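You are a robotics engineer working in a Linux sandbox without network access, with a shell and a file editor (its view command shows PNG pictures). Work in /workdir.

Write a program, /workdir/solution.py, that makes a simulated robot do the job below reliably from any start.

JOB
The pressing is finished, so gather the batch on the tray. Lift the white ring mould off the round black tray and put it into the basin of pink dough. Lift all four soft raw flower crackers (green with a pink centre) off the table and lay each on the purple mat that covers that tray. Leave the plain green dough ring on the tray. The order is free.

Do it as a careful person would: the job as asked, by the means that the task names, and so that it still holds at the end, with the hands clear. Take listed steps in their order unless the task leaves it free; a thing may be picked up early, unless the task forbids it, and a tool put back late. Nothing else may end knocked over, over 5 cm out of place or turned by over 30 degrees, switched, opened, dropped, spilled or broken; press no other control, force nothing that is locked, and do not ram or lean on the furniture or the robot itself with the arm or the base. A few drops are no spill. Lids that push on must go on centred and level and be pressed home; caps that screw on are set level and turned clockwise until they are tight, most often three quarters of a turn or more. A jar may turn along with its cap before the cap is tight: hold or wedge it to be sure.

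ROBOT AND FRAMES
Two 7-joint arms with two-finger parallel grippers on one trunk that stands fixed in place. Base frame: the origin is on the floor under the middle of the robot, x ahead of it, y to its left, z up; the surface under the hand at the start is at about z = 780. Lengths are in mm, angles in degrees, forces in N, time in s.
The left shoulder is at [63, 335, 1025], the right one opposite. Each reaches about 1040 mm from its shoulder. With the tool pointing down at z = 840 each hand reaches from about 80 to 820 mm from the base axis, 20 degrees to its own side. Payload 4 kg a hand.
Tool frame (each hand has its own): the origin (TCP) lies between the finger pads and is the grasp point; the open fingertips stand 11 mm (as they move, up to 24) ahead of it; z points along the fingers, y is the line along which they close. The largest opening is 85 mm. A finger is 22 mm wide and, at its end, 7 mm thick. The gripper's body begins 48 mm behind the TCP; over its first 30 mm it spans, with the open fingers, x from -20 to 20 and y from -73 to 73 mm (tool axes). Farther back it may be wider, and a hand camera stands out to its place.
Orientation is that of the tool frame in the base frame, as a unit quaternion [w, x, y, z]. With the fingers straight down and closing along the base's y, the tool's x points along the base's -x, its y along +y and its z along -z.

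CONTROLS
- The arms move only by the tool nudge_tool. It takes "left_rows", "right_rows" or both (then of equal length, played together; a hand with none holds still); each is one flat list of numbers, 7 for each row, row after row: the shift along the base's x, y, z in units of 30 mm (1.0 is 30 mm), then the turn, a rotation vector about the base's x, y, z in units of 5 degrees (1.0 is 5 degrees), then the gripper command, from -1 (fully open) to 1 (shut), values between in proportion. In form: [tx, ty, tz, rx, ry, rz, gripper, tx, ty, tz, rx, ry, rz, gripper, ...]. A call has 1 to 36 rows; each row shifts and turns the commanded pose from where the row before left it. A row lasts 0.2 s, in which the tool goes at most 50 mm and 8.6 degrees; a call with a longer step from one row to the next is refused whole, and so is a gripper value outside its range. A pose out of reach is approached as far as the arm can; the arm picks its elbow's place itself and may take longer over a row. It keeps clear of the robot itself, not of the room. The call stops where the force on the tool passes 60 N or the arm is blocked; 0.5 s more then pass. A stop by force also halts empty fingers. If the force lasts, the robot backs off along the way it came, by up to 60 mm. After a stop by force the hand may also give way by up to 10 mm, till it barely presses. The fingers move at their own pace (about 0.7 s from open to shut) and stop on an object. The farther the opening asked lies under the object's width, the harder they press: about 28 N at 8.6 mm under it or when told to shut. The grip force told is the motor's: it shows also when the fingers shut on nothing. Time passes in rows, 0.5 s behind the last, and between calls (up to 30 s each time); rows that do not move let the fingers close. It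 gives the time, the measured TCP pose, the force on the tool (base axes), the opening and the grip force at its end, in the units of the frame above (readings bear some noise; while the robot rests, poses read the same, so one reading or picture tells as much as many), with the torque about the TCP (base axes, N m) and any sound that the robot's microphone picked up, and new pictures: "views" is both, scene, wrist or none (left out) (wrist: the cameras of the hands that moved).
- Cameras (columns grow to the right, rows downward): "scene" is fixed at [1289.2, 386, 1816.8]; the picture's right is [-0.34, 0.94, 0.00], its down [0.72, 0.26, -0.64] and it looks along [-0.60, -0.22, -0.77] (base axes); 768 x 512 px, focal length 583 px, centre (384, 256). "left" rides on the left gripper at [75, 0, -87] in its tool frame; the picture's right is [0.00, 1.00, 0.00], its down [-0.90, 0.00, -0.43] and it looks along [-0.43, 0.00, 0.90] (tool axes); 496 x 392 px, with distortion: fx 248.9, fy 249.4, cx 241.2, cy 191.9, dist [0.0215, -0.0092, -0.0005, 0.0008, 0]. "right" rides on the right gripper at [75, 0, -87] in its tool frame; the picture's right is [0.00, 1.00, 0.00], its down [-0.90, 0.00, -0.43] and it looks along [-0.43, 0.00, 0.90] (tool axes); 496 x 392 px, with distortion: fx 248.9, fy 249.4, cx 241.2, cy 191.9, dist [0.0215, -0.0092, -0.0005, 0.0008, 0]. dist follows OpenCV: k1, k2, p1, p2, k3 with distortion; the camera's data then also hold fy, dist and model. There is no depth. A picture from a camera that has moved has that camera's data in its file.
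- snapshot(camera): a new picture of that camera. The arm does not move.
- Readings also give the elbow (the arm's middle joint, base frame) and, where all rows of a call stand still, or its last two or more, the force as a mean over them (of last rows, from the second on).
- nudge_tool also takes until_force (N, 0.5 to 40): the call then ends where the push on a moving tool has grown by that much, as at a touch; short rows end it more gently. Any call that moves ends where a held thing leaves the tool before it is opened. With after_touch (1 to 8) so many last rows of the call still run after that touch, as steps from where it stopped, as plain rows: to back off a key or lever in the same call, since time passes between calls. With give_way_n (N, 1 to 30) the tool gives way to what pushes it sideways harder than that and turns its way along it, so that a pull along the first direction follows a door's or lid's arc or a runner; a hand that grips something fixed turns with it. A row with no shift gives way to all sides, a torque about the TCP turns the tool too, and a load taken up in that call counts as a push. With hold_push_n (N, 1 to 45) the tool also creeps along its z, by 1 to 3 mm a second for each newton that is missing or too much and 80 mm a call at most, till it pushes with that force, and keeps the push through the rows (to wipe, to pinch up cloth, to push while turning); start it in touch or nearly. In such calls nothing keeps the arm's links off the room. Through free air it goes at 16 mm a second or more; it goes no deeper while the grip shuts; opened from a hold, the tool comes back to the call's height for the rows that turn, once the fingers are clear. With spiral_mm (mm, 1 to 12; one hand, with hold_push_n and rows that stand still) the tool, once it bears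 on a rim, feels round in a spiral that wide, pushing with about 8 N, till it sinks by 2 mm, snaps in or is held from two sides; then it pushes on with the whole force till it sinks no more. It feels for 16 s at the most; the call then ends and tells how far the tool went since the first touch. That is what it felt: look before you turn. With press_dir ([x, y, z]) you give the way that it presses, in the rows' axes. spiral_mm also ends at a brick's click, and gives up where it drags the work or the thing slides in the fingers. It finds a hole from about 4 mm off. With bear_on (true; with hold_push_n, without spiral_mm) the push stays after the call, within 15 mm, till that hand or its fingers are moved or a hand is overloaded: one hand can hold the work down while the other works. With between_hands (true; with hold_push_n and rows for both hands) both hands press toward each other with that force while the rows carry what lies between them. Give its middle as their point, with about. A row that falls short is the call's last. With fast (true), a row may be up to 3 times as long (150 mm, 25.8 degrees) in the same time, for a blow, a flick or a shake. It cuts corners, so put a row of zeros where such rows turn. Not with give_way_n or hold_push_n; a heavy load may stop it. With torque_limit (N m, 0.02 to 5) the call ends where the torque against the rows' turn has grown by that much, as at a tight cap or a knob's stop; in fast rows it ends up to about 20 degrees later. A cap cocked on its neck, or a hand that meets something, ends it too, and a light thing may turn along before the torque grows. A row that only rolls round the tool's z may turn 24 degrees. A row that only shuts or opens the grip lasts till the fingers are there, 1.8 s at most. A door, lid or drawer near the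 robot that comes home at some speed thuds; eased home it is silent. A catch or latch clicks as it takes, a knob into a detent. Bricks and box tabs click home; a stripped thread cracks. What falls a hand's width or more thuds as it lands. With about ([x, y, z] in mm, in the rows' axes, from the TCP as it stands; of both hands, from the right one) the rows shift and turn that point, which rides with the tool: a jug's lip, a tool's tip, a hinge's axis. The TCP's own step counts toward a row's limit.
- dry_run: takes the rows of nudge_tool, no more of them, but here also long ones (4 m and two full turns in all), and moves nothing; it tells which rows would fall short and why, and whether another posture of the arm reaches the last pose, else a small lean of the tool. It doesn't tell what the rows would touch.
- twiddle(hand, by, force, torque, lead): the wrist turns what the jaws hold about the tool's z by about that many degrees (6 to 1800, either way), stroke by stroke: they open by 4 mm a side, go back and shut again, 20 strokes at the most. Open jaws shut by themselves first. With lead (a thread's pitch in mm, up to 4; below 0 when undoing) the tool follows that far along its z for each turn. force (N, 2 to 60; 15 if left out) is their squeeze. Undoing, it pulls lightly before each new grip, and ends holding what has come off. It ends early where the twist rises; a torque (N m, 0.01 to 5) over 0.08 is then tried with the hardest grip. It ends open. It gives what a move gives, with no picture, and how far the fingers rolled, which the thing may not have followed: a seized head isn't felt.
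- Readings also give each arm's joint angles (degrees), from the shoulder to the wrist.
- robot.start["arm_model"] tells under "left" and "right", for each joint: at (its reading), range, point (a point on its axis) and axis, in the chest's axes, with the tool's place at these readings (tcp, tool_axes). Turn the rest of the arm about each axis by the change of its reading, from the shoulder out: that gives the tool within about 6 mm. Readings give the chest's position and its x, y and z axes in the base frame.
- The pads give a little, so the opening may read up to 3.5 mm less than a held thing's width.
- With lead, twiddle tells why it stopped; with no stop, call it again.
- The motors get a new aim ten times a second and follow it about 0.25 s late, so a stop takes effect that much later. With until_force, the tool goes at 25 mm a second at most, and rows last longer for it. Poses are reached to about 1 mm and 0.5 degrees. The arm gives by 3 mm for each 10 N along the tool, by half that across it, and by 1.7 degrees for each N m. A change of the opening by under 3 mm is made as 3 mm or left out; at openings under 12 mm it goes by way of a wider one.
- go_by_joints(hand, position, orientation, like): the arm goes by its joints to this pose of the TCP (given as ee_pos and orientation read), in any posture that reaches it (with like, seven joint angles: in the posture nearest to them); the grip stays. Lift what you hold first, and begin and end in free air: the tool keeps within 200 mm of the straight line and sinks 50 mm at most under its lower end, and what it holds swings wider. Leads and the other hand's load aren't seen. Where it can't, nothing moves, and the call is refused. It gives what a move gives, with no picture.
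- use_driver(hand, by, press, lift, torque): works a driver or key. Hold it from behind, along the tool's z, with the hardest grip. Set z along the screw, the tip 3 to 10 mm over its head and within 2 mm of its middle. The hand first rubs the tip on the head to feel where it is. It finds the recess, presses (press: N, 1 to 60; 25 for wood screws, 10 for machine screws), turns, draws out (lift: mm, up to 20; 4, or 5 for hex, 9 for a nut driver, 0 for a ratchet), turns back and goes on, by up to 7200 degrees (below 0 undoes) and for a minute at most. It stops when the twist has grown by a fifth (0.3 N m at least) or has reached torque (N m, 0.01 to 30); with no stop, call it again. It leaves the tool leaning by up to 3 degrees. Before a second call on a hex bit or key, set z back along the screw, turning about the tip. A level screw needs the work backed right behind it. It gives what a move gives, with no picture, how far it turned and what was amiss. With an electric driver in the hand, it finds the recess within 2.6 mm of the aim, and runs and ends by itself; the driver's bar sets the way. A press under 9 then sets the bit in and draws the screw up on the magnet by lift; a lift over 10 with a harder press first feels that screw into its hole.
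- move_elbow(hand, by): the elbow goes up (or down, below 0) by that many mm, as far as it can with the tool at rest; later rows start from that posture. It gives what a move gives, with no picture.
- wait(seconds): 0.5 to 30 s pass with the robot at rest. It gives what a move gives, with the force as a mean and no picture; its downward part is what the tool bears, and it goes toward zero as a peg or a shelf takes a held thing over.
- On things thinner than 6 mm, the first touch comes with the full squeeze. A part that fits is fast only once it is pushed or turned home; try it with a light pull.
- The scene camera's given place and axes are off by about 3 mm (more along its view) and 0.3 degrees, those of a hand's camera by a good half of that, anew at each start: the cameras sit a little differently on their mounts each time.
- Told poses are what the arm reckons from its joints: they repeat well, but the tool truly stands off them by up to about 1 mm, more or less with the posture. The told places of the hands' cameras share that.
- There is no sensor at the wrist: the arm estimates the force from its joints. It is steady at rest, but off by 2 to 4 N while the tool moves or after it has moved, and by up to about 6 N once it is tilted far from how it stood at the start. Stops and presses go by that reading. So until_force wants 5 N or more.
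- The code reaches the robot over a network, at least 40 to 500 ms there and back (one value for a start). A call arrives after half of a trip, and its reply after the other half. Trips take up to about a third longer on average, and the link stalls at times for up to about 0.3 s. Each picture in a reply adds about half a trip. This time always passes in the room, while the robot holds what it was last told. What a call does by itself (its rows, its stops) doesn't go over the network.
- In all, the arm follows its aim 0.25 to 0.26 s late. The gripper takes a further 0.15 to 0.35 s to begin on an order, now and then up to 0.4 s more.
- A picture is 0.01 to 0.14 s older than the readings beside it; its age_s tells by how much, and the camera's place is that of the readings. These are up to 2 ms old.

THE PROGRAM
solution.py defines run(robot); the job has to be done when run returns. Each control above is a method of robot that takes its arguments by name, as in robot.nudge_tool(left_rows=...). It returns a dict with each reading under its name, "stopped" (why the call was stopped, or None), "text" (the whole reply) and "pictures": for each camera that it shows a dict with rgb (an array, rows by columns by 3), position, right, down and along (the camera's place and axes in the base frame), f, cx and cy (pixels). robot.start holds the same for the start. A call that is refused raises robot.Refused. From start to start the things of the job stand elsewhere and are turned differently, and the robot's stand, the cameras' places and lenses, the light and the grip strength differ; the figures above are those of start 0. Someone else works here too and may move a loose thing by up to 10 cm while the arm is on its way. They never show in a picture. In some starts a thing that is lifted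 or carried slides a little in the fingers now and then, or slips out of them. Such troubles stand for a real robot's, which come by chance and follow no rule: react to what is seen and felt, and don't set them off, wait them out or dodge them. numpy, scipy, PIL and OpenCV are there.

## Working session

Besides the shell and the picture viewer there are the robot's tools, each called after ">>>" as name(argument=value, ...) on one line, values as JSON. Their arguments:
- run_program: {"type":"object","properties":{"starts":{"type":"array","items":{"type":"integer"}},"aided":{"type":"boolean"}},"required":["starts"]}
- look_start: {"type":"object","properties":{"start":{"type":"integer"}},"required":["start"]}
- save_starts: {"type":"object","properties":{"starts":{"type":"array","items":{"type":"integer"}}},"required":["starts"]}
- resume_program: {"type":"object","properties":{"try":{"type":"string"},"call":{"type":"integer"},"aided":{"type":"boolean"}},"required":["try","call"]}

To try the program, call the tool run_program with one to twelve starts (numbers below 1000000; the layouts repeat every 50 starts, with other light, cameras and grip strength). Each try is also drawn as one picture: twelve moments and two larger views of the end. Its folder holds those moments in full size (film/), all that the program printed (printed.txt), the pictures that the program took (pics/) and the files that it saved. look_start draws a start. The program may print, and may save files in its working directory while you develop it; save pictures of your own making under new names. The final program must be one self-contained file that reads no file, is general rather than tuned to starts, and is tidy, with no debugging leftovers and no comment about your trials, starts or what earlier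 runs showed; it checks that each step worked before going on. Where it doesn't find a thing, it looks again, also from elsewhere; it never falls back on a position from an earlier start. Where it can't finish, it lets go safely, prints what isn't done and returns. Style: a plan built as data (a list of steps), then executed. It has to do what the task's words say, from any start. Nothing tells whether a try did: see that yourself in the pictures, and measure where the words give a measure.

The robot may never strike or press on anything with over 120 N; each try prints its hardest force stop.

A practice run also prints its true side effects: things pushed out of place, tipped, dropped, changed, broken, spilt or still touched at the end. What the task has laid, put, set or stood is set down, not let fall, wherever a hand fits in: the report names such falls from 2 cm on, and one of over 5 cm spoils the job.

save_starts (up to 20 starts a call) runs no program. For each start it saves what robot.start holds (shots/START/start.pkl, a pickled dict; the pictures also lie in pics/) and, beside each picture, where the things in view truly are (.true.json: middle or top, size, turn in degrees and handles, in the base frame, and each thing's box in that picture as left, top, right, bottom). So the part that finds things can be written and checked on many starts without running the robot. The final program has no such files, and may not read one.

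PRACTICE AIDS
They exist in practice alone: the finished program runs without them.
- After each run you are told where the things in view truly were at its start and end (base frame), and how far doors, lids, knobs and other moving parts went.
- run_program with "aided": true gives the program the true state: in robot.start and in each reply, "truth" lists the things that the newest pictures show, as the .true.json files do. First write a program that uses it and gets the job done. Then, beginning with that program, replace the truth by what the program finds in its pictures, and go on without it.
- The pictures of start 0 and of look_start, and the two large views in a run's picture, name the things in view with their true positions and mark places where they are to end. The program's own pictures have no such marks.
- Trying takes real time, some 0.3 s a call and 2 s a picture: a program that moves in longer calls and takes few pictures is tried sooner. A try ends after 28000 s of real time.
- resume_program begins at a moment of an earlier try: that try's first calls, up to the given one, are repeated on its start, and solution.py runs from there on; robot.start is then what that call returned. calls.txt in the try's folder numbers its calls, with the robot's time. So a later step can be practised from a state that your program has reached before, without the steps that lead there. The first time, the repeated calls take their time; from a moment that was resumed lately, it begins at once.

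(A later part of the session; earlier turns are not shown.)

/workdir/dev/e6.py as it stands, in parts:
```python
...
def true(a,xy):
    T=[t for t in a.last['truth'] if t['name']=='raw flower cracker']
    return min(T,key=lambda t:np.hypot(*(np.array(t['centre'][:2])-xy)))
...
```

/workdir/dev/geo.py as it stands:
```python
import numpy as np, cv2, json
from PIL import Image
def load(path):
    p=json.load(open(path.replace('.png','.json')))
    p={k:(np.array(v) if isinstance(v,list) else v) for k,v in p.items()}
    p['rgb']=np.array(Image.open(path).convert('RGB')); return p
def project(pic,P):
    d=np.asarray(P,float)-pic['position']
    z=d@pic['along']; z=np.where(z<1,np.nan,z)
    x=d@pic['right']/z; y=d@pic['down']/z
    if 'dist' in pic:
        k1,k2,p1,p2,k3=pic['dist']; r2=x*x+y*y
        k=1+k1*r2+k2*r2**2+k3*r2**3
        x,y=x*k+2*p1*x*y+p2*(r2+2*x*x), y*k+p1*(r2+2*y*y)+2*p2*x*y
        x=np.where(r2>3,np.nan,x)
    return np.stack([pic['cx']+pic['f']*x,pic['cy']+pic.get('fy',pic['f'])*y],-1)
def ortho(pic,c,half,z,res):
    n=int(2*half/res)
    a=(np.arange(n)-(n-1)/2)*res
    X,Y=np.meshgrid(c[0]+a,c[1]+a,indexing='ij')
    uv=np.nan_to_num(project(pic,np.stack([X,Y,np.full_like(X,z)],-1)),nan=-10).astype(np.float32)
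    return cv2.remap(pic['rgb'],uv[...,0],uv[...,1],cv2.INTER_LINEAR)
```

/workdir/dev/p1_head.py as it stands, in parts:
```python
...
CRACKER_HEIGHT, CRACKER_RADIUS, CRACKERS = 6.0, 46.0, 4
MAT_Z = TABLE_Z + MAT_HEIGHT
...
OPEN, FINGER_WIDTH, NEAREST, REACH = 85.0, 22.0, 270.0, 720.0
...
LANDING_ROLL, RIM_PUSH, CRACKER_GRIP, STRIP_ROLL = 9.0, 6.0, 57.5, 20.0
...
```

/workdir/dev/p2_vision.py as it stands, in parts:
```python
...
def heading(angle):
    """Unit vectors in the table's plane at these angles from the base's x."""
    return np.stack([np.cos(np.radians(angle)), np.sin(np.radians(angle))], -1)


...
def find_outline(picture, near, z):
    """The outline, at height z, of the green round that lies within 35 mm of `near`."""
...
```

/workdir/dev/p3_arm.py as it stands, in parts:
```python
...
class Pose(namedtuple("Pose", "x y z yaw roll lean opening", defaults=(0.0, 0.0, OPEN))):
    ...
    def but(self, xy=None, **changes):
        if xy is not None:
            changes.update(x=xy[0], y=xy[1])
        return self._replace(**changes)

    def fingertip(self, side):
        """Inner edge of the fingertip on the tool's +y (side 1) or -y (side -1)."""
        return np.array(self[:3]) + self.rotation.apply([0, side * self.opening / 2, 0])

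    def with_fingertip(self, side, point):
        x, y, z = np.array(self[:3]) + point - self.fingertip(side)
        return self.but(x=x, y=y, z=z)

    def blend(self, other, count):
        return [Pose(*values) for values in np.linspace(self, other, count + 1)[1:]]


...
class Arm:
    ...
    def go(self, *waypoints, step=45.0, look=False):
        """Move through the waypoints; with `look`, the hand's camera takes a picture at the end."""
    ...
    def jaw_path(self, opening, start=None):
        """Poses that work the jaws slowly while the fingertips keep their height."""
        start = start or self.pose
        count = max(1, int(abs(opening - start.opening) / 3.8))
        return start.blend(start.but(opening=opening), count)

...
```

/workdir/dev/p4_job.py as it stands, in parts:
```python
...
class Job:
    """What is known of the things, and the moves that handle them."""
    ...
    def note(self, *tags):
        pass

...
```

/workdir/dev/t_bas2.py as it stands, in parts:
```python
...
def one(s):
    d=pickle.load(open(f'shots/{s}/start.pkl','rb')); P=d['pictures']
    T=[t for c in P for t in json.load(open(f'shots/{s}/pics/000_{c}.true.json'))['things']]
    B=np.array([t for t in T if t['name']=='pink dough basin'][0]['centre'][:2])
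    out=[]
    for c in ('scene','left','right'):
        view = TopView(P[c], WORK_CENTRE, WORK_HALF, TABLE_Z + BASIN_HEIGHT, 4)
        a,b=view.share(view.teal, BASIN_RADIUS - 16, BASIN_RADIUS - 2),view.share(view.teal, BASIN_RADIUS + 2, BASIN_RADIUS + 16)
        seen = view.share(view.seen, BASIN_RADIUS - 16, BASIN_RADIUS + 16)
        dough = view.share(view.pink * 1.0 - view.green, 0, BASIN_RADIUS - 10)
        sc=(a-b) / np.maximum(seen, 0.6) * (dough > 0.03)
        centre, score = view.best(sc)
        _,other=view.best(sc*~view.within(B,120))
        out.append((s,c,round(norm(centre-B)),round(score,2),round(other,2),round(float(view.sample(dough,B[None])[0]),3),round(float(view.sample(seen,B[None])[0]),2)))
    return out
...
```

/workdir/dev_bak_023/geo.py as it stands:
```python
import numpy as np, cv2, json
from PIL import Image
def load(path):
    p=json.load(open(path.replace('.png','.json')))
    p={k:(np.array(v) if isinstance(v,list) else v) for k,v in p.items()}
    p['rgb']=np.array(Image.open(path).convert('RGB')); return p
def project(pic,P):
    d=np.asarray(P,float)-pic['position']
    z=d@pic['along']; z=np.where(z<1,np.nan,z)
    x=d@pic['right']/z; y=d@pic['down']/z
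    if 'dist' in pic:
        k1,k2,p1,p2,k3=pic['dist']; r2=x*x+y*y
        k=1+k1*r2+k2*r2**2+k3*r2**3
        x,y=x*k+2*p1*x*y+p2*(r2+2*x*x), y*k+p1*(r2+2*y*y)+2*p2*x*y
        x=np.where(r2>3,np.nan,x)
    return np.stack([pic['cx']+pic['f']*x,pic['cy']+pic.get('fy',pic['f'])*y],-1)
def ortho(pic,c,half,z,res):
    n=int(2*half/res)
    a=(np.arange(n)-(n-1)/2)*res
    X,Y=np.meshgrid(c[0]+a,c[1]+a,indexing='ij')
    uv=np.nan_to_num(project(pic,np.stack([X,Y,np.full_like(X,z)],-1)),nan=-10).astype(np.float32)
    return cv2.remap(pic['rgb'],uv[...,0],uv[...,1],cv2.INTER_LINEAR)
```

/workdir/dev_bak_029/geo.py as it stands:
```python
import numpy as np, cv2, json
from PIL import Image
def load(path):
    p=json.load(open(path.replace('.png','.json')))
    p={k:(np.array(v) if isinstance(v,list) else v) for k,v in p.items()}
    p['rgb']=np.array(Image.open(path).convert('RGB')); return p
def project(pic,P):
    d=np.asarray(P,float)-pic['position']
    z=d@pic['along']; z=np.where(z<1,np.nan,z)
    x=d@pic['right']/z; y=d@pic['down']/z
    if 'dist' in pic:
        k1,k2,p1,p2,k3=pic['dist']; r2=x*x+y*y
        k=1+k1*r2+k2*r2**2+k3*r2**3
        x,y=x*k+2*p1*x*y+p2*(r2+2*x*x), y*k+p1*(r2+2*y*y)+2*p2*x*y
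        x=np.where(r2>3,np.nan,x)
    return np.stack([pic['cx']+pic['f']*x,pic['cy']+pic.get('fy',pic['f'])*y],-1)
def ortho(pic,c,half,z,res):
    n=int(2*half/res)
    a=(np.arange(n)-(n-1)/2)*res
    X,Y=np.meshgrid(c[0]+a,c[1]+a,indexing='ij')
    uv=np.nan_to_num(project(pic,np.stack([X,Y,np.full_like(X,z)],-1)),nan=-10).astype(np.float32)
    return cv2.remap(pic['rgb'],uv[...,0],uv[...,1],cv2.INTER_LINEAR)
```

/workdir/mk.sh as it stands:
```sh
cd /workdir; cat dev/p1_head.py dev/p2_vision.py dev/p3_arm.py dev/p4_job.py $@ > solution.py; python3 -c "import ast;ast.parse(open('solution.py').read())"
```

View /workdir/v/a.png

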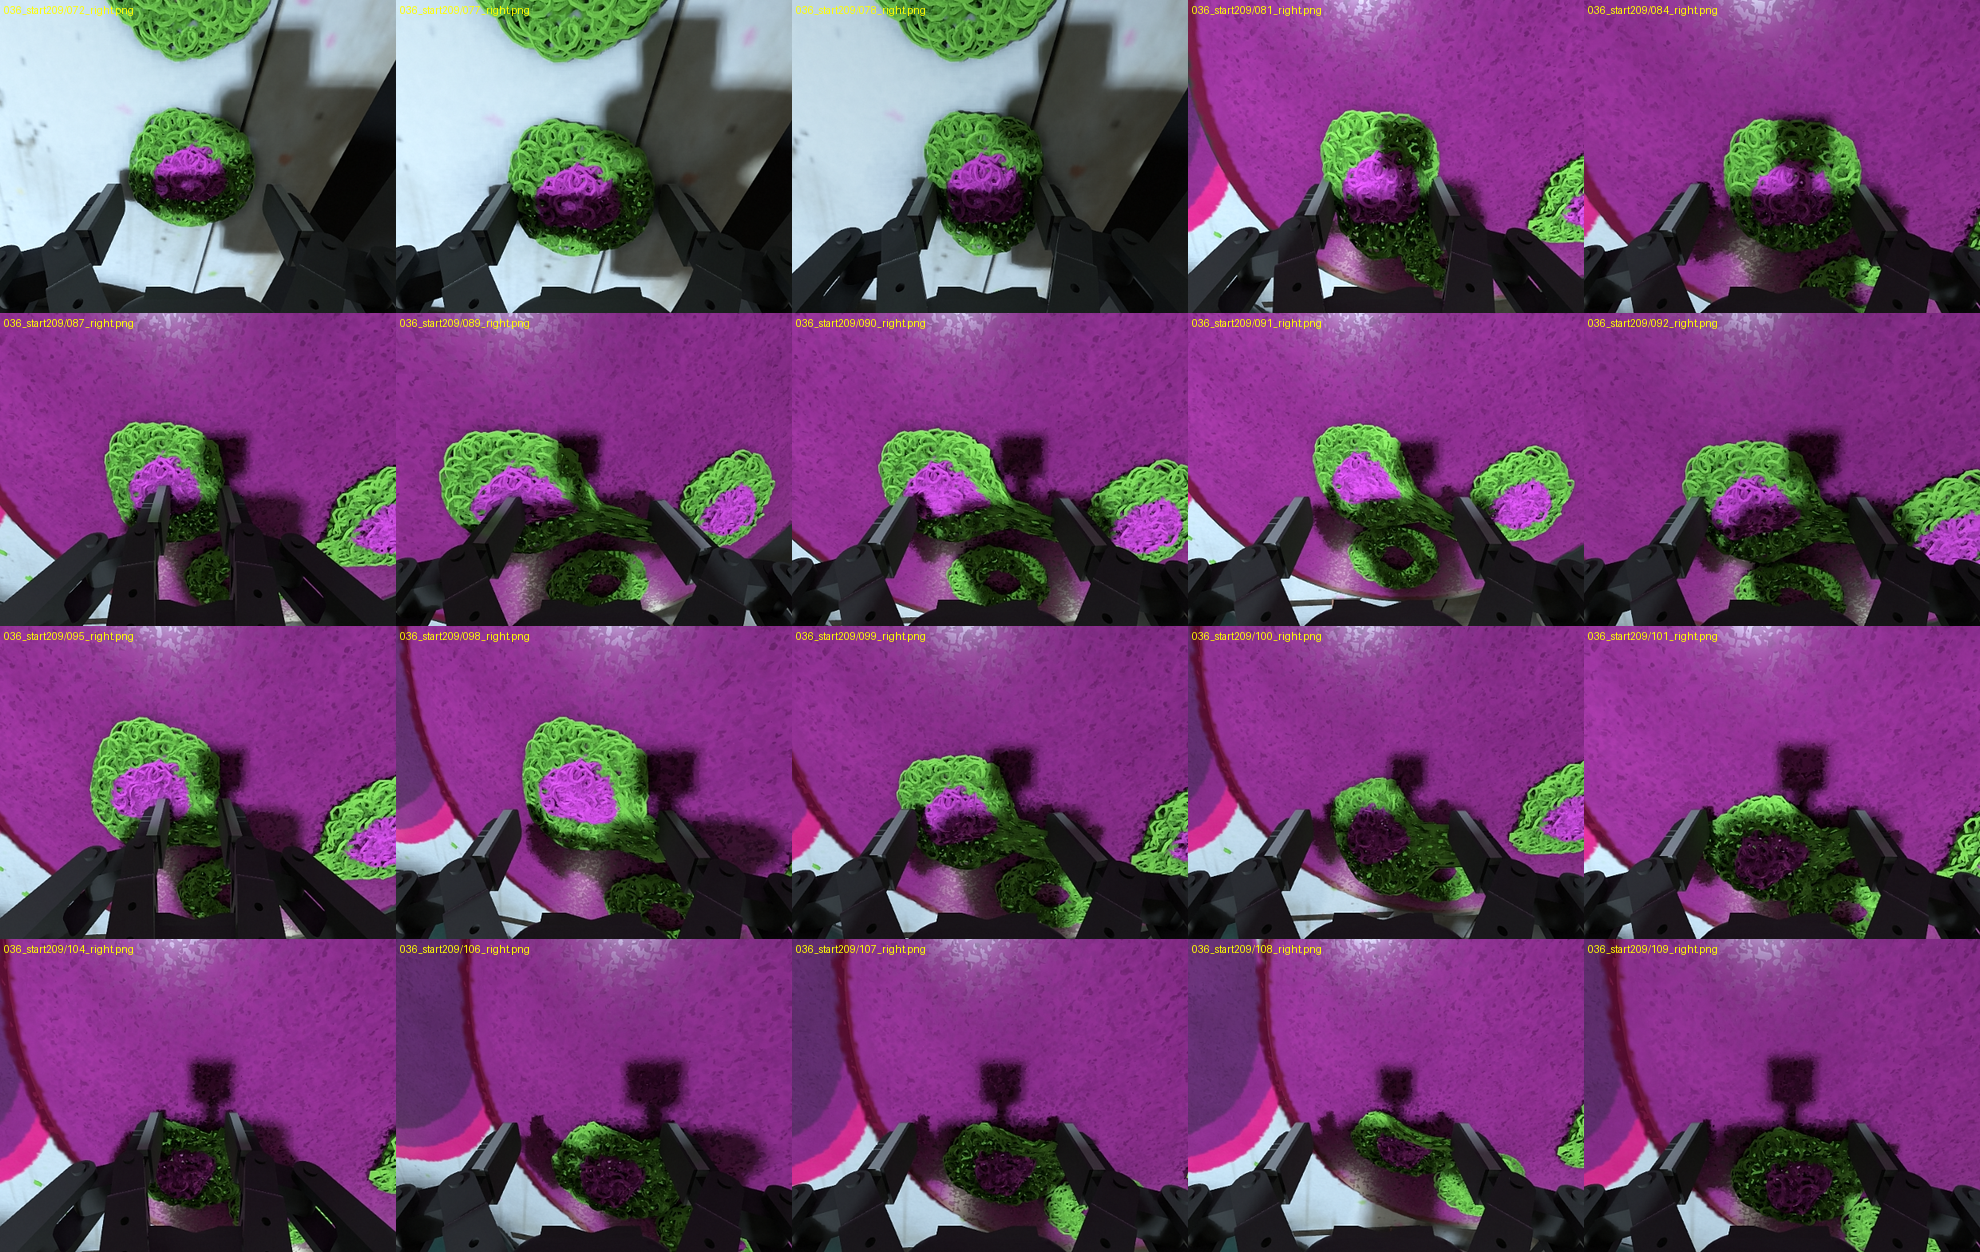

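```bash
cd /workdir; cat > dev/pick.py <<'E'
import sys,glob,json
sys.path.insert(0,'dev'); from mont import mont
from PIL import Image,ImageDraw
# pick.py out cols scale run:t0:t1 ...
ims=[]
for a in sys.argv[4:]:
    r,t0,t1=a.split(':')
    for f in sorted(glob.glob(f'runs/{r}/pics/*_right.png')):
        j=json.load(open(f.replace('.png','.json'))); t=j.get('time_s')
        if t is None: t=json.load(open(f.replace('.png','.true.json')))['time_s']
        if float(t0)<=t<=float(t1):
            im=Image.open(f).convert('RGB').crop((60,90,436,370)); s=float(sys.argv[3]); im=im.resize((int(im.width*s),int(im.height*s)),Image.LANCZOS)
            ImageDraw.Draw(im).text((3,3),'%s %.0f'%(r[4:],t),fill=(255,255,0)); ims.append(im)
c=int(sys.argv[2]); w,h=ims[0].size
W=Image.new('RGB',(w*c,h*((len(ims)+c-1)//c)))
for k,i in enumerate(ims): W.paste(i,((k%c)*w,(k//c)*h))
W.save(sys.argv[1])
E
python3 dev/pick.py v/a.png 5 1.0 036_start103:108:133 036_start214:235:268; grep " 12[01]\.\| 11[89]\." runs/036_start103/calls.txt; grep " 14[5-9]\." runs/036_start209/calls.txt;  grep " 24[7-9]\.\| 250\." runs/036_start214/calls.txt; python3 -c "import mujoco" 2>&1 | tail -1
```

```text
63 118.6 s nudge_tool
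64 120.8 s nudge_tool
63 145.9 s nudge_tool
64 148.6 s nudge_tool
109 247.5 s nudge_tool
110 250.2 s nudge_toolTraceback (most recent call last):
  File "/workdir/dev/pick.py", line 10, in <module>
    if t is None: t=json.load(open(f.replace('.png','.true.json')))['time_s']
                              ~~~~^^^^^^^^^^^^^^^^^^^^^^^^^^^^^^^^
FileNotFoundError: [Errno 2] No such file or directory: 'runs/036_start103/pics/000_right.true.json'
```

View /workdir/v/a.png

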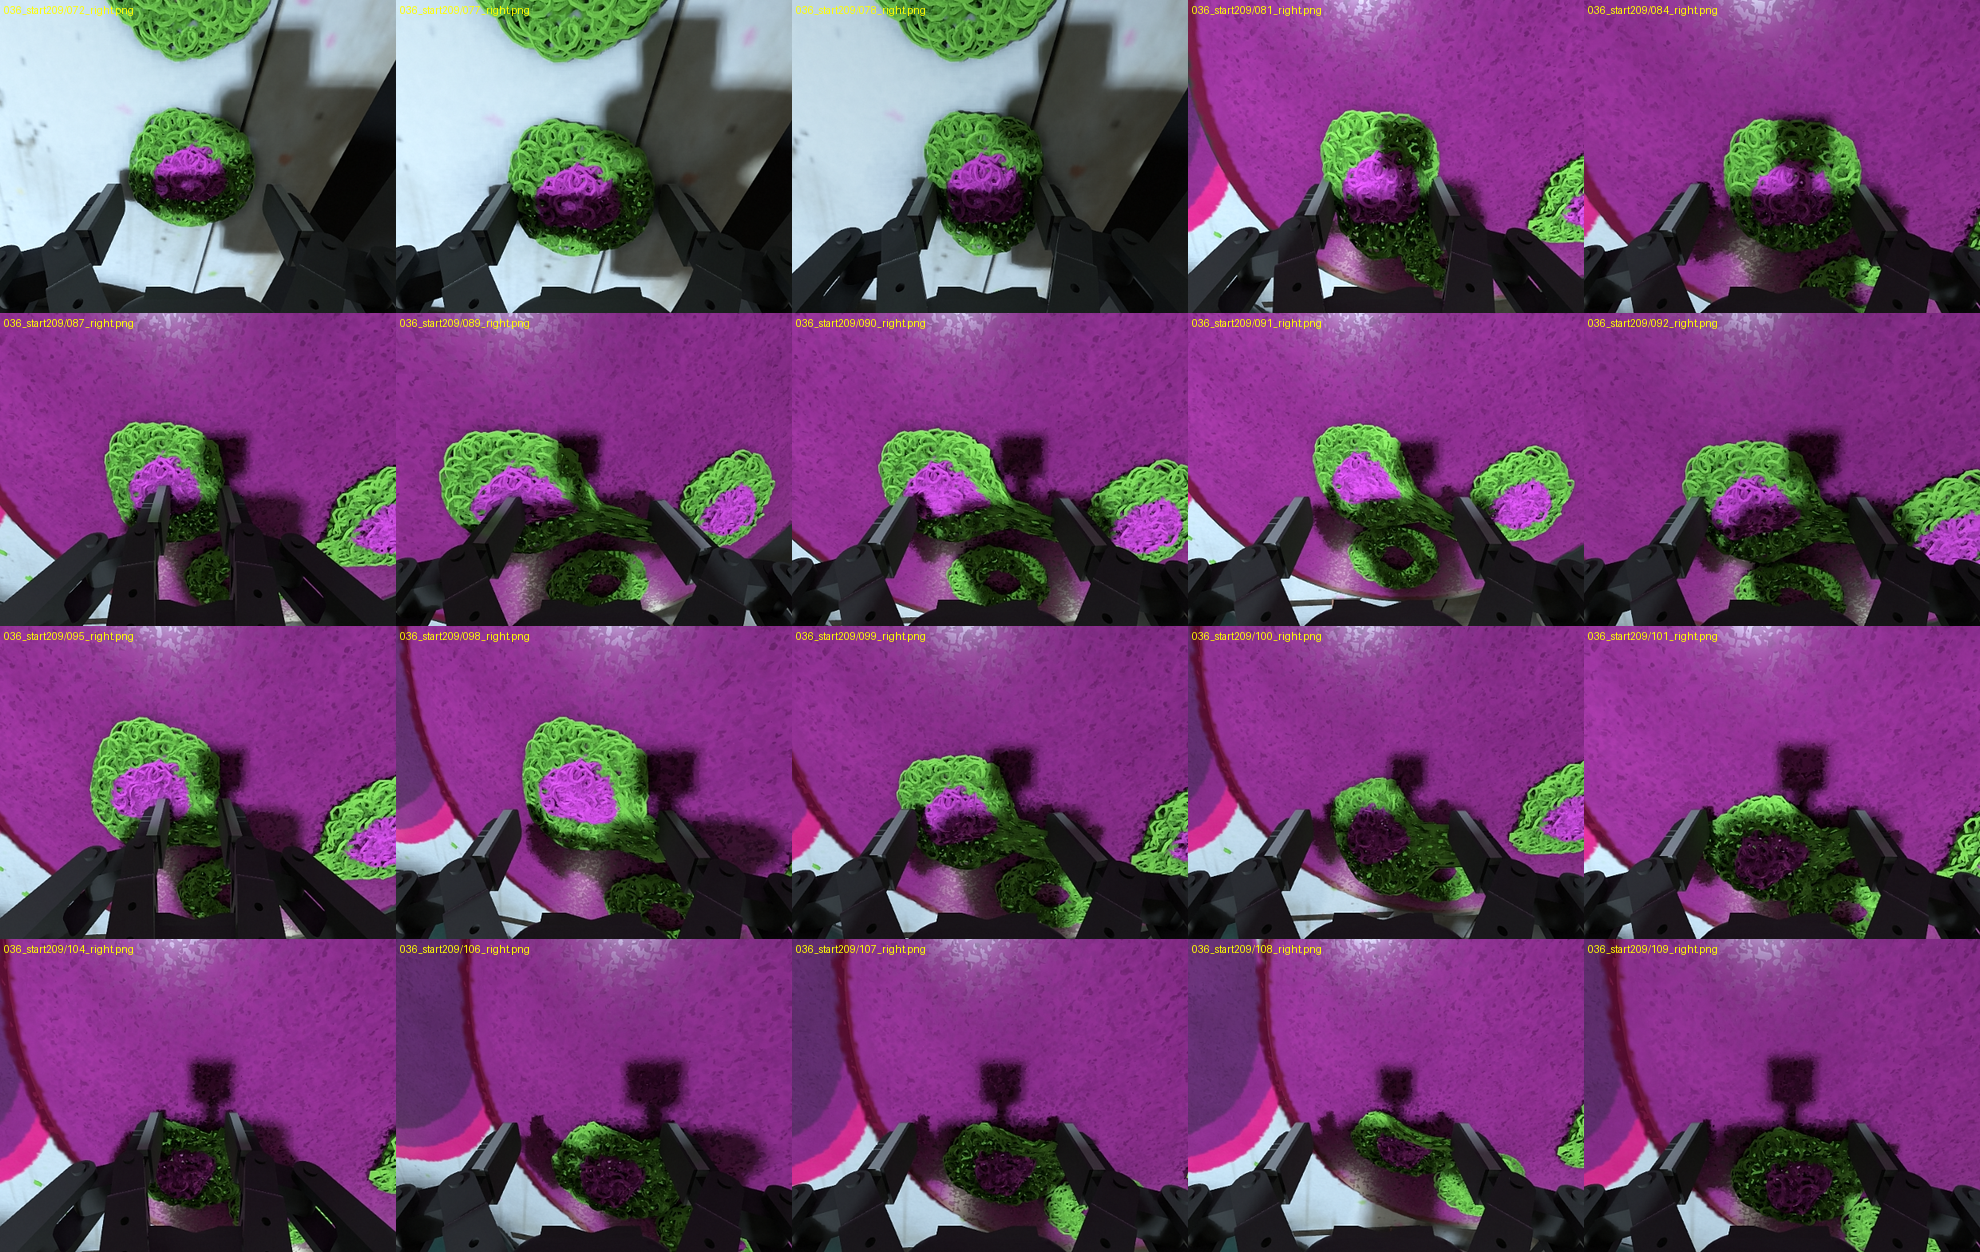

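```bash
cd /workdir; cat > dev/pick.py <<'E'
import sys,glob,json,os
from PIL import Image,ImageDraw
# pick.py out cols scale run:n0:n1 ...   (picture numbers)
ims=[]
for a in sys.argv[4:]:
    r,t0,t1=a.split(':')
    for f in sorted(glob.glob(f'runs/{r}/pics/*_right.png')):
        t=int(os.path.basename(f)[:3])
        if int(t0)<=t<=int(t1):
            im=Image.open(f).convert('RGB').crop((60,90,436,370)); s=float(sys.argv[3]); im=im.resize((int(im.width*s),int(im.height*s)),Image.LANCZOS)
            ImageDraw.Draw(im).text((3,3),'%s %d'%(r[4:],t),fill=(255,255,0)); ims.append(im)
c=int(sys.argv[2]); w,h=ims[0].size
W=Image.new('RGB',(w*c,h*((len(ims)+c-1)//c)))
for k,i in enumerate(ims): W.paste(i,((k%c)*w,(k//c)*h))
W.save(sys.argv[1])
E
ls runs/036_start214/pics | grep right.png | tail -22 | tr '\n' ' '; python3 dev/pick.py v/b.png 6 0.85 036_start103:74:93 036_start214:128:150
```

```text
118_right.png 119_right.png 121_right.png 123_right.png 126_right.png 128_right.png 133_right.png 134_right.png 135_right.png 136_right.png 138_right.png 141_right.png 143_right.png 144_right.png 145_right.png 147_right.png 149_right.png 151_right.png 152_right.png 154_right.png 156_right.png 158_right.png 
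```

View /workdir/v/b.png

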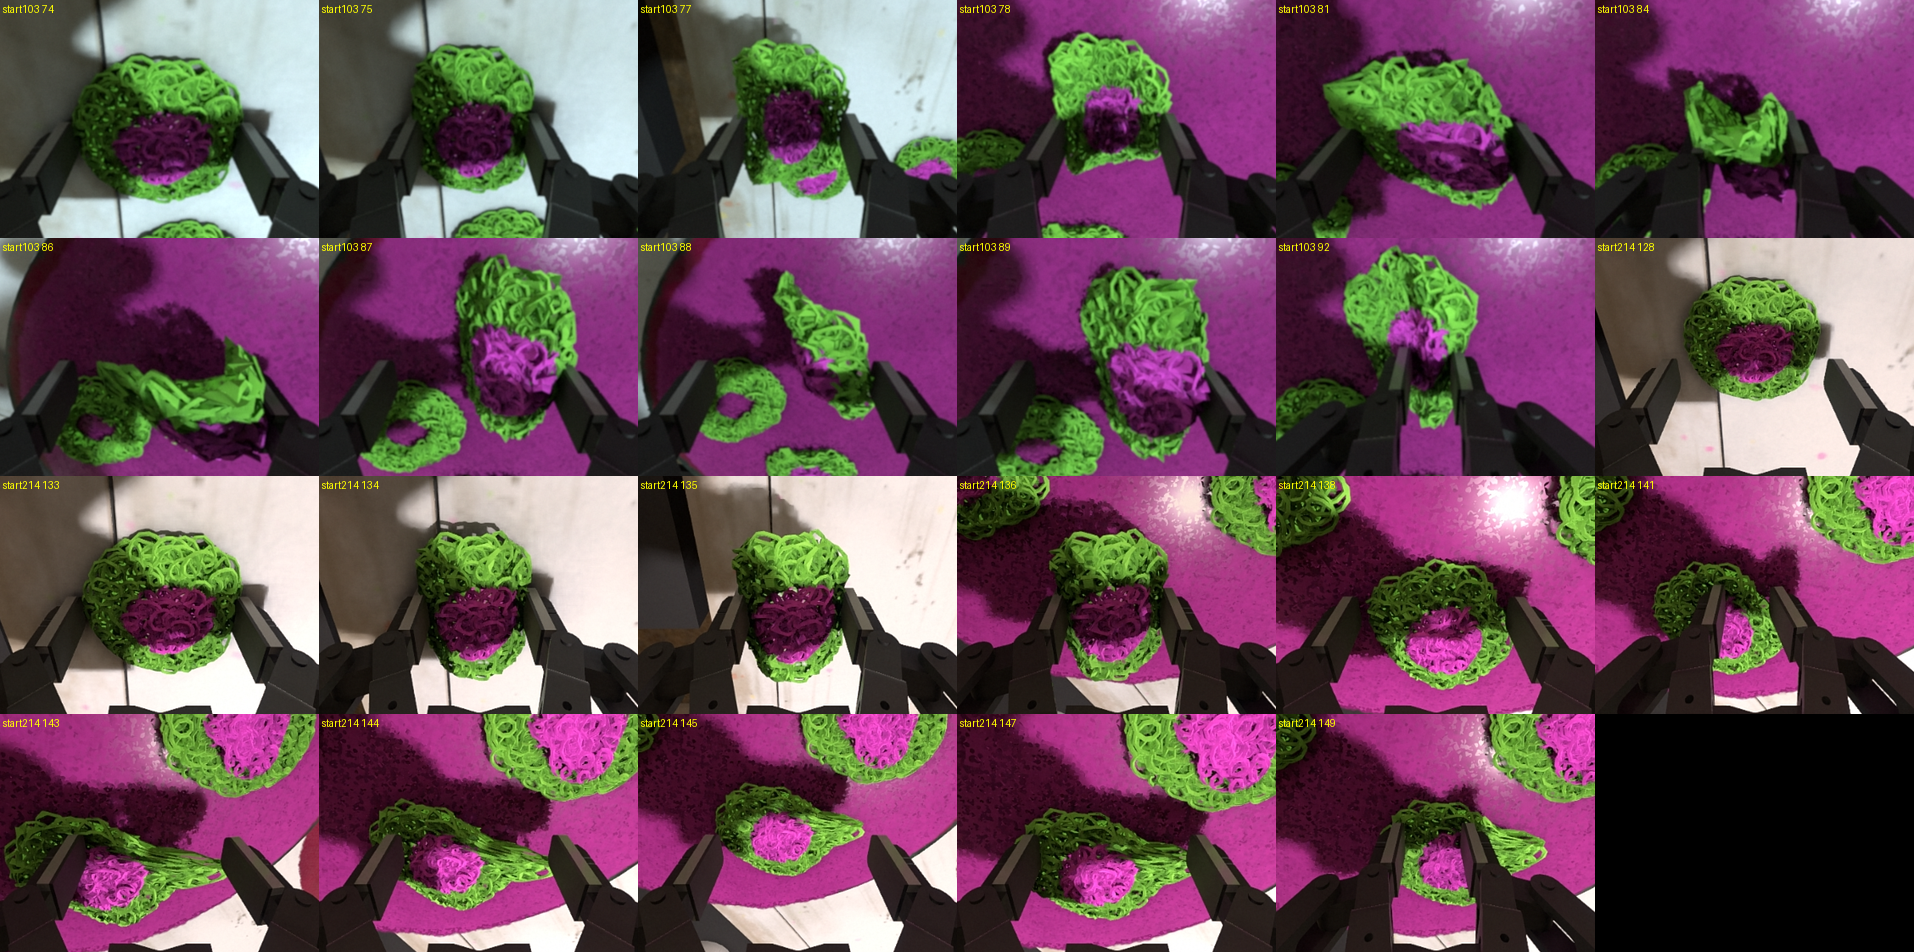

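```bash
cd /workdir; cat dev/sweep.py | head -50; for d in runs/00[4-9]* runs/01[0-4]*; do echo "$d $(wc -l < $d/printed.txt) $(wc -l < $d/calls.txt)"; done | tr '\n' ';'; head -c 2500 runs/006_start0/printed.txt
```

```text
import sys,json,glob; sys.path.insert(0,'dev')
from geo import *
pics=[]
for s in range(20):
    T=json.load(open(f'shots/{s}/pics/000_scene.true.json'))['things']
    b=[t for t in T if t['name']=='pink dough basin']
    if not b: continue
    p=load(f'shots/{s}/pics/000_scene.png'); p['position']=p['position']-np.array([*b[0]['centre'][:2],0])
    if p['position'][2]>1800 and np.hypot(*p['position'][:2])<650: pics.append(p)
for f in ('043','045','046'):
    p=load(f'runs/003_start0/pics/{f}_left.png'); p['position']=p['position']-np.array([784,450,0]); pics.append(p)
print(len(pics))
zs=np.arange(780,960,3.)
cost=[]
for z in zs:
    I=[]
    for p in pics:
        o=ortho(p,(0,0),230,z,2).astype(np.float32); m=o.sum(2)>0
        o=np.log(o+20); o=o-cv2.GaussianBlur(o,(0,0),8); o[~m]=np.nan; I.append(o)
    I=np.array(I); c=np.nanmean(np.abs(I-np.nanmedian(I,0)),0).sum(2)/(np.nanmean(np.abs(I),0).sum(2)+.03)
    cost.append(cv2.GaussianBlur(np.nan_to_num(c,nan=1),(0,0),3))
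Z=zs[np.argmin(cost,0)]
np.set_printoptions(linewidth=200)
print('y   ',(np.arange(35,200,10)*2-229))
for i in range(25,200,8): print('%4d'%(i*2-229),Z[i,35:200:10].astype(int))
out=[ortho(pics[-1],(0,0),230,z,0.7) for z in (787,835,946)]
for o in out:
    for r in (100,120,214): cv2.circle(o,(328,328),int(r/.7),(255,255,0),1)
    cv2.circle(o,(328,328),3,(255,255,0),-1)
Image.fromarray(np.hstack(out)).save('v/a.png')
runs/004_start0 28 14;runs/005_start0 68 44;runs/006_start0 64 44;runs/006_start9 23 2;runs/007_start9 1 135;runs/008_start0 20 96;runs/008_start9 20 117;runs/009_start0 20 ;runs/010_start0 0 96;runs/011_start0 0 76;runs/011_start1 11 37;runs/011_start2 11 70;runs/011_start3 11 26;runs/012_start3 54 28;runs/013_start3 27 42;runs/013_start4 0 314;runs/014_start3 14 26;===== [ 479. -308.] 60
 t 3.2 pos [478.7, -308.4, 849.7] F [0.9, 0.3, 1.2] w 85.3 gf 0.1 stop 
 t 4.5 pos [479.8, -308.2, 802.6] F [0.6, 1.1, 1.5] w 85.3 gf 0.0 stop 
touch t 7.4 pos [479.2, -308.5, 790.8] F [1.1, 1.3, 1.9] w 85.3 gf 0.5 stop stopped in row 9 (right hand): the force on the tool changed by as muc
shut t 9.7 pos [479.7, -307.8, 798.6] F [2.0, -0.1, 4.0] w 60.5 gf 2.5 stop 
    TRUE [483.0, -305.0, 785.0] rel tip: c 5.4 [3, 6, 4, 5] top 13 [[508.0, -280.0], [457.0, -279.0], [447.0, -331.0], [502.0, -341.0]]
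lift t 12.2 pos [478.3, -308.0, 828.1] F [-0.7, 0.9, 1.2] w 60.1 gf 0.7 stop 
    TRUE [481.0, -305.0, 809.0] rel tip: c -0.0 [0, 7, -3, 3] top 8 [[506.0, -279.0], [457.0, -280.0], [446.0, -332.0], [500.0, -341.0]]
shake t 21.5 pos [478.3, -308.6, 827.4] F [1.8, 1.7, 1.4] w 59.6 gf 0.7 stop 
    TRUE [481.0, -305.0, 803.0] rel tip: c -5.2 [1, 4, -11, -3] top 8 [[504.0, -280.0], [473.0, -269.0], [446.0, -331.0], [498.0, -341.0]]
lower t 23.6 pos [478.9, -307.8, 799.9] F [0.9, 0.3, 2.2] w 60.1 gf 0.9 stop 
open t 25.7 pos [479.1, -307.7, 792.0] F [1.2, 1.7, 3.4] w 85.3 gf 0.0 stop 
    TRUE [489.0, -305.0, 785.0] rel tip: c 3.9 [3, 4, 3, 3] top 11 [[518.0, -287.0], [484.0, -268.0], [451.0, -331.0], [484.0, -350.0]]
lift t 27.8 pos [478.7, -308.1, 812.2] F [1.1, 0.1, 0.2] w 85.3 gf 0.2 stop 
    TRUE [491.0, -306.0, 791.0] rel tip: c -10.3 [-5, -15, -18, -9] top 2 [[520.0, -288.0], [486.0, -270.0], [453.0, -331.0], [484.0, -350.0]]
 t 30.1 pos [479.6, -308.3, 859.9] F [0.4, 0.6, 1.1] w 85.3 gf 0.1 stop 
===== [ 500. -447.] 60
 t 31.9 pos [500.1, -446.8, 850.0] F [0.3, 1.6, 1.4] w 85.3 gf 0.1 stop 
 t 33.2 pos [499.7, -447.6, 803.0] F [1.3, 1.7, 1.4] w 85.3 gf 0.0 stop 
touch t 36.0 pos [500.0, -446.6, 790.8] F [0.7, 0.2, 2.0] w 85.3 gf 0.1 stop stopped in row 9 (right hand): the force on the tool changed by as muc
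shut t 38.3 pos [498.9, -446.5, 798.8] F [-1.4, 1.4, 5.3] w 60.9 gf 2.8 stop 
    TRUE [500.0, -449.0, 785.0] rel tip: c 5.1 [2, 4, 1, 4] top 14 [[526.0, -484.0], [525.0, -419.0], [469.0, -429.0], [474.0, -484.0]]
lift t 40.8 pos [501.1, -447.0, 827.9] F [1.4, 0.9, -0.1] w 60.1 gf 0.1 stop 
    TRUE [503.0, -450.0, 810.0] rel tip: c 1.2 [-3, 3, 1, 3] top 8 [[528.0, -485.0], [533.0, -424.0], [471.0, -429.0], [476.0, -484.0]]
shake t 50.1 pos [501.1, -446.5, 827.5] F [0.5, 0.3, -0.1] w 60.1 gf 0.1 stop 
    TRUE [504.0, -450.0, 803.0] rel tip: c -5.4 [-6, -8, -8, 0] top 9 [[529.0, -485.0], [521.0, -413.0], [471.0, -430.0], [482.0, -48bash: runs/009_start0/calls.txt: No such file or directory
```

```bash
cd /workdir; cat > dev/p8_exp.py <<'E'


def run(robot):
    job = Job(robot); arm = job.right; job.tray = np.array(TRAY)
    arm.pose = arm.pose.but(yaw=arm.pose.yaw % 360, opening=OPEN)
    surface = MAT_Z
    arm.go(arm.pose, look=True)
    middle = find_outline(arm.picture, arm.pose.xy, surface + CRACKER_HEIGHT).middle
    across = (middle - arm.pose.xy) @ heading(arm.pose.yaw + 90)
    side = SIDE
    opening = PIN or np.clip(OPEN / 2 - abs(across), 24.0, 40.0)
    caught = np.array([*arm.pose.fingertip(side)[:2], surface + 12])
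    level = arm.pose.with_fingertip(side, caught)
    swings = [level.but(roll=-roll * side).with_fingertip(side, caught) for roll in np.arange(STRIP_ROLL, 0, -2)]
    tilted = next(filter(arm.in_range, swings), swings[-1])
    swing = [pose.with_fingertip(side, caught) for pose in level.blend(tilted, 4) + arm.jaw_path(opening, tilted)]
    pressed = level.but(opening=opening).with_fingertip(side, caught).but(z=surface + PRESS)
    arm.go(*swing, *swing[-1].blend(pressed, 6), step=12, look=True)
    job.note("press")
    pin = pressed.fingertip(-side)
    for dyaw, roll, more in MOVES:
        goal = pressed.but(yaw=pressed.yaw + dyaw, roll=roll * side, opening=min(OPEN, opening + more))
        n = int(max(3, abs(goal.opening - arm.pose.opening) / 3.8, abs(goal.yaw - arm.pose.yaw) / 6, abs(goal.roll - arm.pose.roll) / 4))
        arm.go(*[p.with_fingertip(-side, pin) for p in arm.pose.blend(goal, n)], look=True)
        job.note("move", dyaw, roll, more)
    arm.go(arm.pose.but(z=arm.pose.z + 6), arm.pose.but(z=surface + 22, roll=0.0), step=6, look=True); job.note("r1")
    arm.go(arm.pose.but(z=surface + 48), step=7, look=True); job.note("r2")
E
cat > dev/p8_cfg.py <<'E'
TRAY, SIDE, PIN, PRESS = [449., 8.], 1, None, 7.5
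MOVES = [(0, 0, 8), (30, 0, 8), (-30, 0, 8), (0, 0, 8), (0, 6, 25), (0, 12, 60)]
E
sh mk.sh dev/p9_dev.py dev/p8_cfg.py dev/p8_exp.py
```

```text
(no output)
```

>>> resume_program(try="036_start209", call=64, aided=true)

```text
start 209: the program ran to its end; ended at 173 s after 10 calls; force stops 0; side effects: raw is still touched; picture: runs/037_start209/film.png
truly, at the start (base frame, mm): ring mould middle [399.0, -71.0, 842.0], turned 134.0 degrees; pink dough basin middle [783.0, 450.0, 863.0], turned -90.0 degrees; raw flower cracker middle [352.0, -335.0, 784.0]; round tray top top [449.0, 8.0, 832.0], turned -90.0 degrees; raw flower cracker middle [361.0, -449.0, 784.0]; raw flower cracker middle [485.0, -306.0, 785.0]; raw flower cracker middle [500.0, -449.0, 784.0]; green dough ring middle [436.0, 142.0, 839.0]; net mat middle [441.0, 3.0, 835.0], its own corners [[300.0, 143.0, 835.0], [304.0, -135.0, 835.0], [563.0, -150.0, 835.0], [579.0, 142.0, 835.0]], 100% lying open; net mat middle [448.0, 8.0, 834.0], its own corners [[318.0, 157.0, 834.0], [297.0, -124.0, 834.0], [578.0, -142.0, 834.0], [583.0, 154.0, 834.0]], 100% lying open; net mat middle [453.0, 12.0, 833.0], its own corners [[311.0, 158.0, 833.0], [320.0, -143.0, 833.0], [595.0, -134.0, 833.0], [585.0, 166.0, 833.0]], 100% lying open; round footed tray middle [449.0, 8.0, 806.0], turned -90.0 degrees; pink dough plunger middle [392.0, 409.0, 815.0], turned 16.0 degrees
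truly, at the end (base frame, mm): ring mould middle [848.0, 493.0, 793.0], turned 133.0 degrees; pink dough basin middle [783.0, 450.0, 863.0], turned -90.0 degrees; raw flower cracker middle [488.0, 41.0, 846.0]; round tray top top [449.0, 8.0, 832.0], turned -90.0 degrees; raw flower cracker middle [361.0, -449.0, 784.0]; raw flower cracker middle [362.0, 47.0, 841.0]; raw flower cracker middle [500.0, -449.0, 784.0]; net mat middle [453.0, 11.0, 833.0], its own corners [[310.0, 156.0, 833.0], [321.0, -146.0, 833.0], [596.0, -135.0, 833.0], [584.0, 166.0, 833.0]], 100% lying open; net mat middle [448.0, 7.0, 834.0], its own corners [[318.0, 155.0, 834.0], [297.0, -126.0, 834.0], [579.0, -143.0, 834.0], [582.0, 154.0, 834.0]], 100% lying open; net mat middle [441.0, 1.0, 835.0], its own corners [[300.0, 140.0, 835.0], [305.0, -138.0, 835.0], [565.0, -151.0, 835.0], [579.0, 142.0, 835.0]], 100% lying open; round footed tray middle [449.0, 8.0, 806.0], turned -90.0 degrees; green dough ring middle [436.0, 140.0, 839.0]; pink dough plunger middle [392.0, 409.0, 815.0], turned 16.0 degrees; pink dough press middle [388.0, 423.0, 813.0], turned 16.0 degrees; packing strap offcut middle [562.0, 336.0, 780.0], its own corners [[465.0, 319.0, 780.0], [459.0, 302.0, 780.0], [664.0, 355.0, 780.0], [660.0, 369.0, 780.0]], 100% lying open; pink dough paddle middle [653.0, 437.0, 893.0], turned 30.0 degrees
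```

```bash
cd /workdir; cat runs/037_start209/log.txt | cut -c1-130; python3 dev/pick.py v/b.png 5 0.9 037_start209:1:99
```

```text
  press    t 156  ; w 33.3 gf 0.1 Fz 4.0 tipz 845.6 | z 842 top 850 rel -3.6 d -7 -19 r 78
  move     t 158 0 0 8 ; w 41.2 gf 0.0 Fz 3.1 tipz 845.4 | z 841 top 849 rel -4.4 d -6 -23 r 78
  move     t 160 30 0 8 ; w 41.2 gf 0.1 Fz 1.8 tipz 844.4 | z 841 top 848 rel -3.4 d -9 -21 r 80
  move     t 163 -30 0 8 ; w 41.2 gf 0.2 Fz 3.1 tipz 844.5 | z 841 top 847 rel -3.5 d -6 -23 r 75
  move     t 165 0 0 8 ; w 41.2 gf 0.3 Fz 3.6 tipz 843.9 | z 841 top 847 rel -2.9 d -7 -21 r 76
  move     t 167 0 6 25 ; w 59.1 gf 0.0 Fz 1.8 tipz 847.7 | z 842 top 854 rel -5.7 d -8 -28 r 74
  move     t 169 0 12 60 ; w 86.1 gf 0.0 Fz 3.7 tipz 853.8 | z 843 top 866 rel -10.8 d -8 -39 r 72
  r1       t 171  ; w 85.1 gf 0.0 Fz -0.6 tipz 858.2 | z 842 top 860 rel -16.2 d -4 -26 r 61
  r2       t 173  ; w 85.1 gf 0.1 Fz -2.3 tipz 884.2 | z 847 top 886 rel -37.2 d -2 -15 r 52
```

View /workdir/v/b.png

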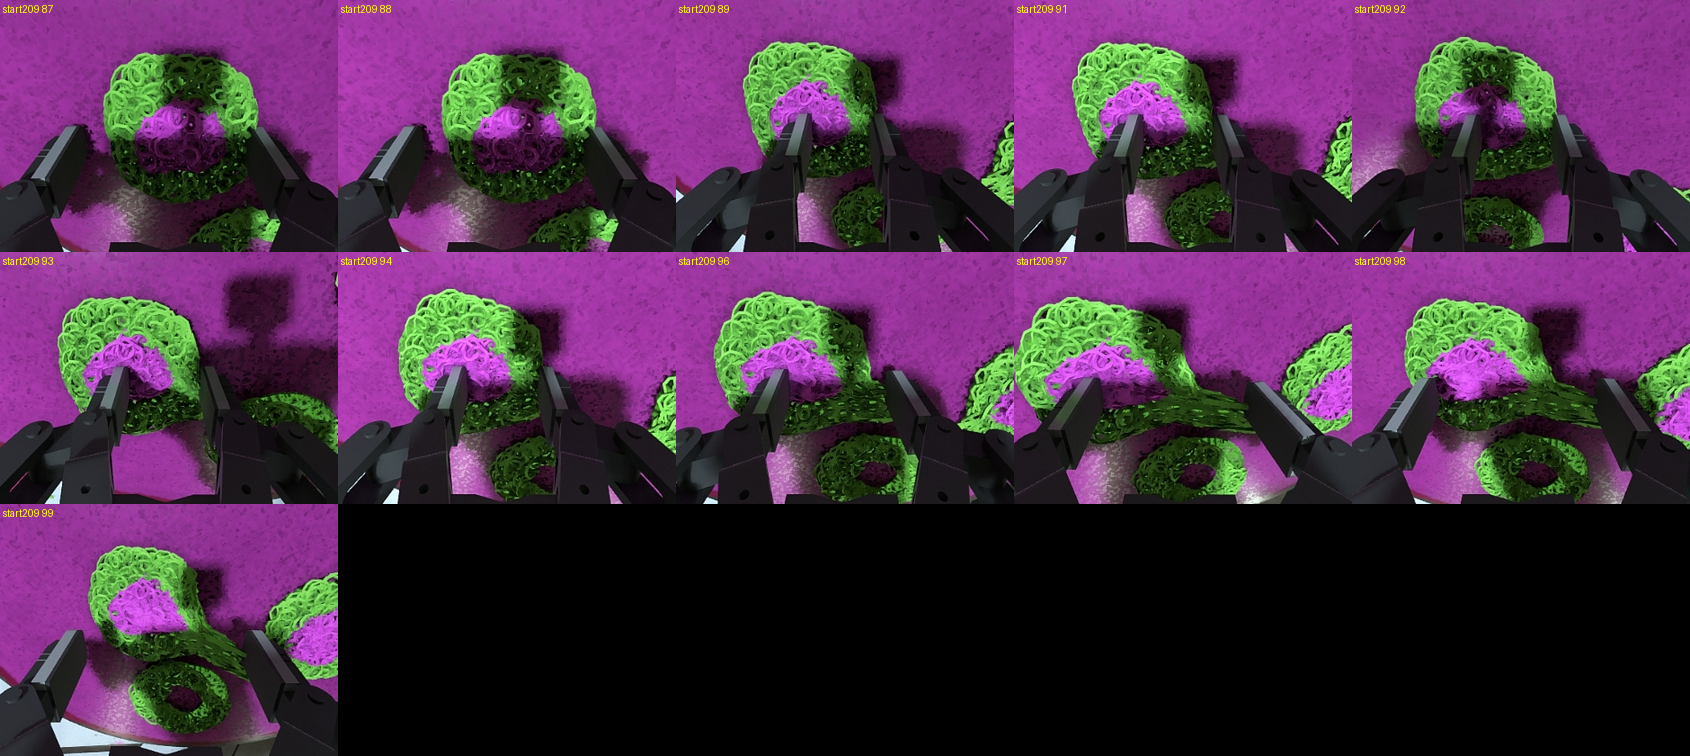

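```bash
cd /workdir; cat > dev/p8_cfg.py <<'E'
TRAY, SIDE, PIN, PRESS = [449., 8.], 1, 14.0, 4.0
MOVES = [(0, 3, 8), (0, 6, 16), (0, 9, 26), (0, 12, 40), (0, 12, 72)]
E
sh mk.sh dev/p9_dev.py dev/p8_cfg.py dev/p8_exp.py
```

```text
(no output)
```

>>> resume_program(try="036_start209", call=64, aided=true)

```text
start 209: the program ran to its end; ended at 171 s after 9 calls; force stops 0; side effects: raw is still touched; picture: runs/038_start209/film.png
truly, at the start (base frame, mm): ring mould middle [399.0, -71.0, 842.0], turned 134.0 degrees; pink dough basin middle [783.0, 450.0, 863.0], turned -90.0 degrees; raw flower cracker middle [352.0, -335.0, 784.0]; round tray top top [449.0, 8.0, 832.0], turned -90.0 degrees; raw flower cracker middle [361.0, -449.0, 784.0]; raw flower cracker middle [485.0, -306.0, 785.0]; raw flower cracker middle [500.0, -449.0, 784.0]; green dough ring middle [436.0, 142.0, 839.0]; net mat middle [441.0, 3.0, 835.0], its own corners [[300.0, 143.0, 835.0], [304.0, -135.0, 835.0], [563.0, -150.0, 835.0], [579.0, 142.0, 835.0]], 100% lying open; net mat middle [448.0, 8.0, 834.0], its own corners [[318.0, 157.0, 834.0], [297.0, -124.0, 834.0], [578.0, -142.0, 834.0], [583.0, 154.0, 834.0]], 100% lying open; net mat middle [453.0, 12.0, 833.0], its own corners [[311.0, 158.0, 833.0], [320.0, -143.0, 833.0], [595.0, -134.0, 833.0], [585.0, 166.0, 833.0]], 100% lying open; round footed tray middle [449.0, 8.0, 806.0], turned -90.0 degrees; pink dough plunger middle [392.0, 409.0, 815.0], turned 16.0 degrees
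truly, at the end (base frame, mm): ring mould middle [848.0, 493.0, 793.0], turned 133.0 degrees; pink dough basin middle [783.0, 450.0, 863.0], turned -90.0 degrees; raw flower cracker middle [492.0, 49.0, 845.0]; round tray top top [449.0, 8.0, 832.0], turned -90.0 degrees; raw flower cracker middle [361.0, -449.0, 784.0]; raw flower cracker middle [362.0, 47.0, 841.0]; raw flower cracker middle [500.0, -449.0, 784.0]; net mat middle [453.0, 11.0, 833.0], its own corners [[310.0, 156.0, 833.0], [321.0, -146.0, 833.0], [596.0, -135.0, 833.0], [584.0, 166.0, 833.0]], 100% lying open; net mat middle [448.0, 7.0, 834.0], its own corners [[318.0, 155.0, 834.0], [297.0, -126.0, 834.0], [579.0, -143.0, 834.0], [582.0, 153.0, 834.0]], 100% lying open; net mat middle [441.0, 1.0, 835.0], its own corners [[300.0, 140.0, 835.0], [305.0, -138.0, 835.0], [565.0, -151.0, 835.0], [579.0, 142.0, 835.0]], 100% lying open; round footed tray middle [449.0, 8.0, 806.0], turned -90.0 degrees; green dough ring middle [436.0, 140.0, 839.0]; green dough paddle middle [366.0, 626.0, 932.0], turned 121.0 degrees; pink dough plunger middle [392.0, 409.0, 815.0], turned 16.0 degrees; pink dough press middle [388.0, 423.0, 813.0], turned 16.0 degrees; packing strap offcut middle [562.0, 336.0, 780.0], its own corners [[465.0, 319.0, 780.0], [459.0, 302.0, 780.0], [664.0, 355.0, 780.0], [660.0, 369.0, 780.0]], 100% lying open
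```

```bash
cd /workdir; cat runs/038_start209/log.txt | cut -c1-130; python3 dev/pick.py v/b.png 5 0.9 038_start209:88:199
```

```text
  press    t 157  ; w 13.9 gf 0.0 Fz 4.8 tipz 842.4 | z 841 top 848 rel -1.4 d -6 -30 r 79
  move     t 159 0 3 8 ; w 22.1 gf 0.0 Fz 2.9 tipz 842.8 | z 841 top 848 rel -1.8 d -7 -33 r 78
  move     t 161 0 6 16 ; w 29.7 gf 0.0 Fz 3.1 tipz 843.2 | z 841 top 848 rel -2.2 d -6 -37 r 78
  move     t 162 0 9 26 ; w 39.9 gf 0.0 Fz 2.7 tipz 844.5 | z 842 top 850 rel -2.5 d -6 -41 r 77
  move     t 164 0 12 40 ; w 55.4 gf 0.0 Fz 2.3 tipz 846.7 | z 842 top 855 rel -4.7 d -3 -47 r 77
  move     t 167 0 12 72 ; w 86.1 gf 0.0 Fz 2.4 tipz 849.9 | z 843 top 861 rel -6.9 d 1 -60 r 77
  r1       t 168  ; w 84.8 gf 0.0 Fz -0.4 tipz 857.8 | z 843 top 860 rel -14.8 d 3 -51 r 69
  r2       t 170  ; w 84.8 gf 0.1 Fz -0.7 tipz 883.4 | z 845 top 885 rel -38.4 d 5 -39 r 59
```

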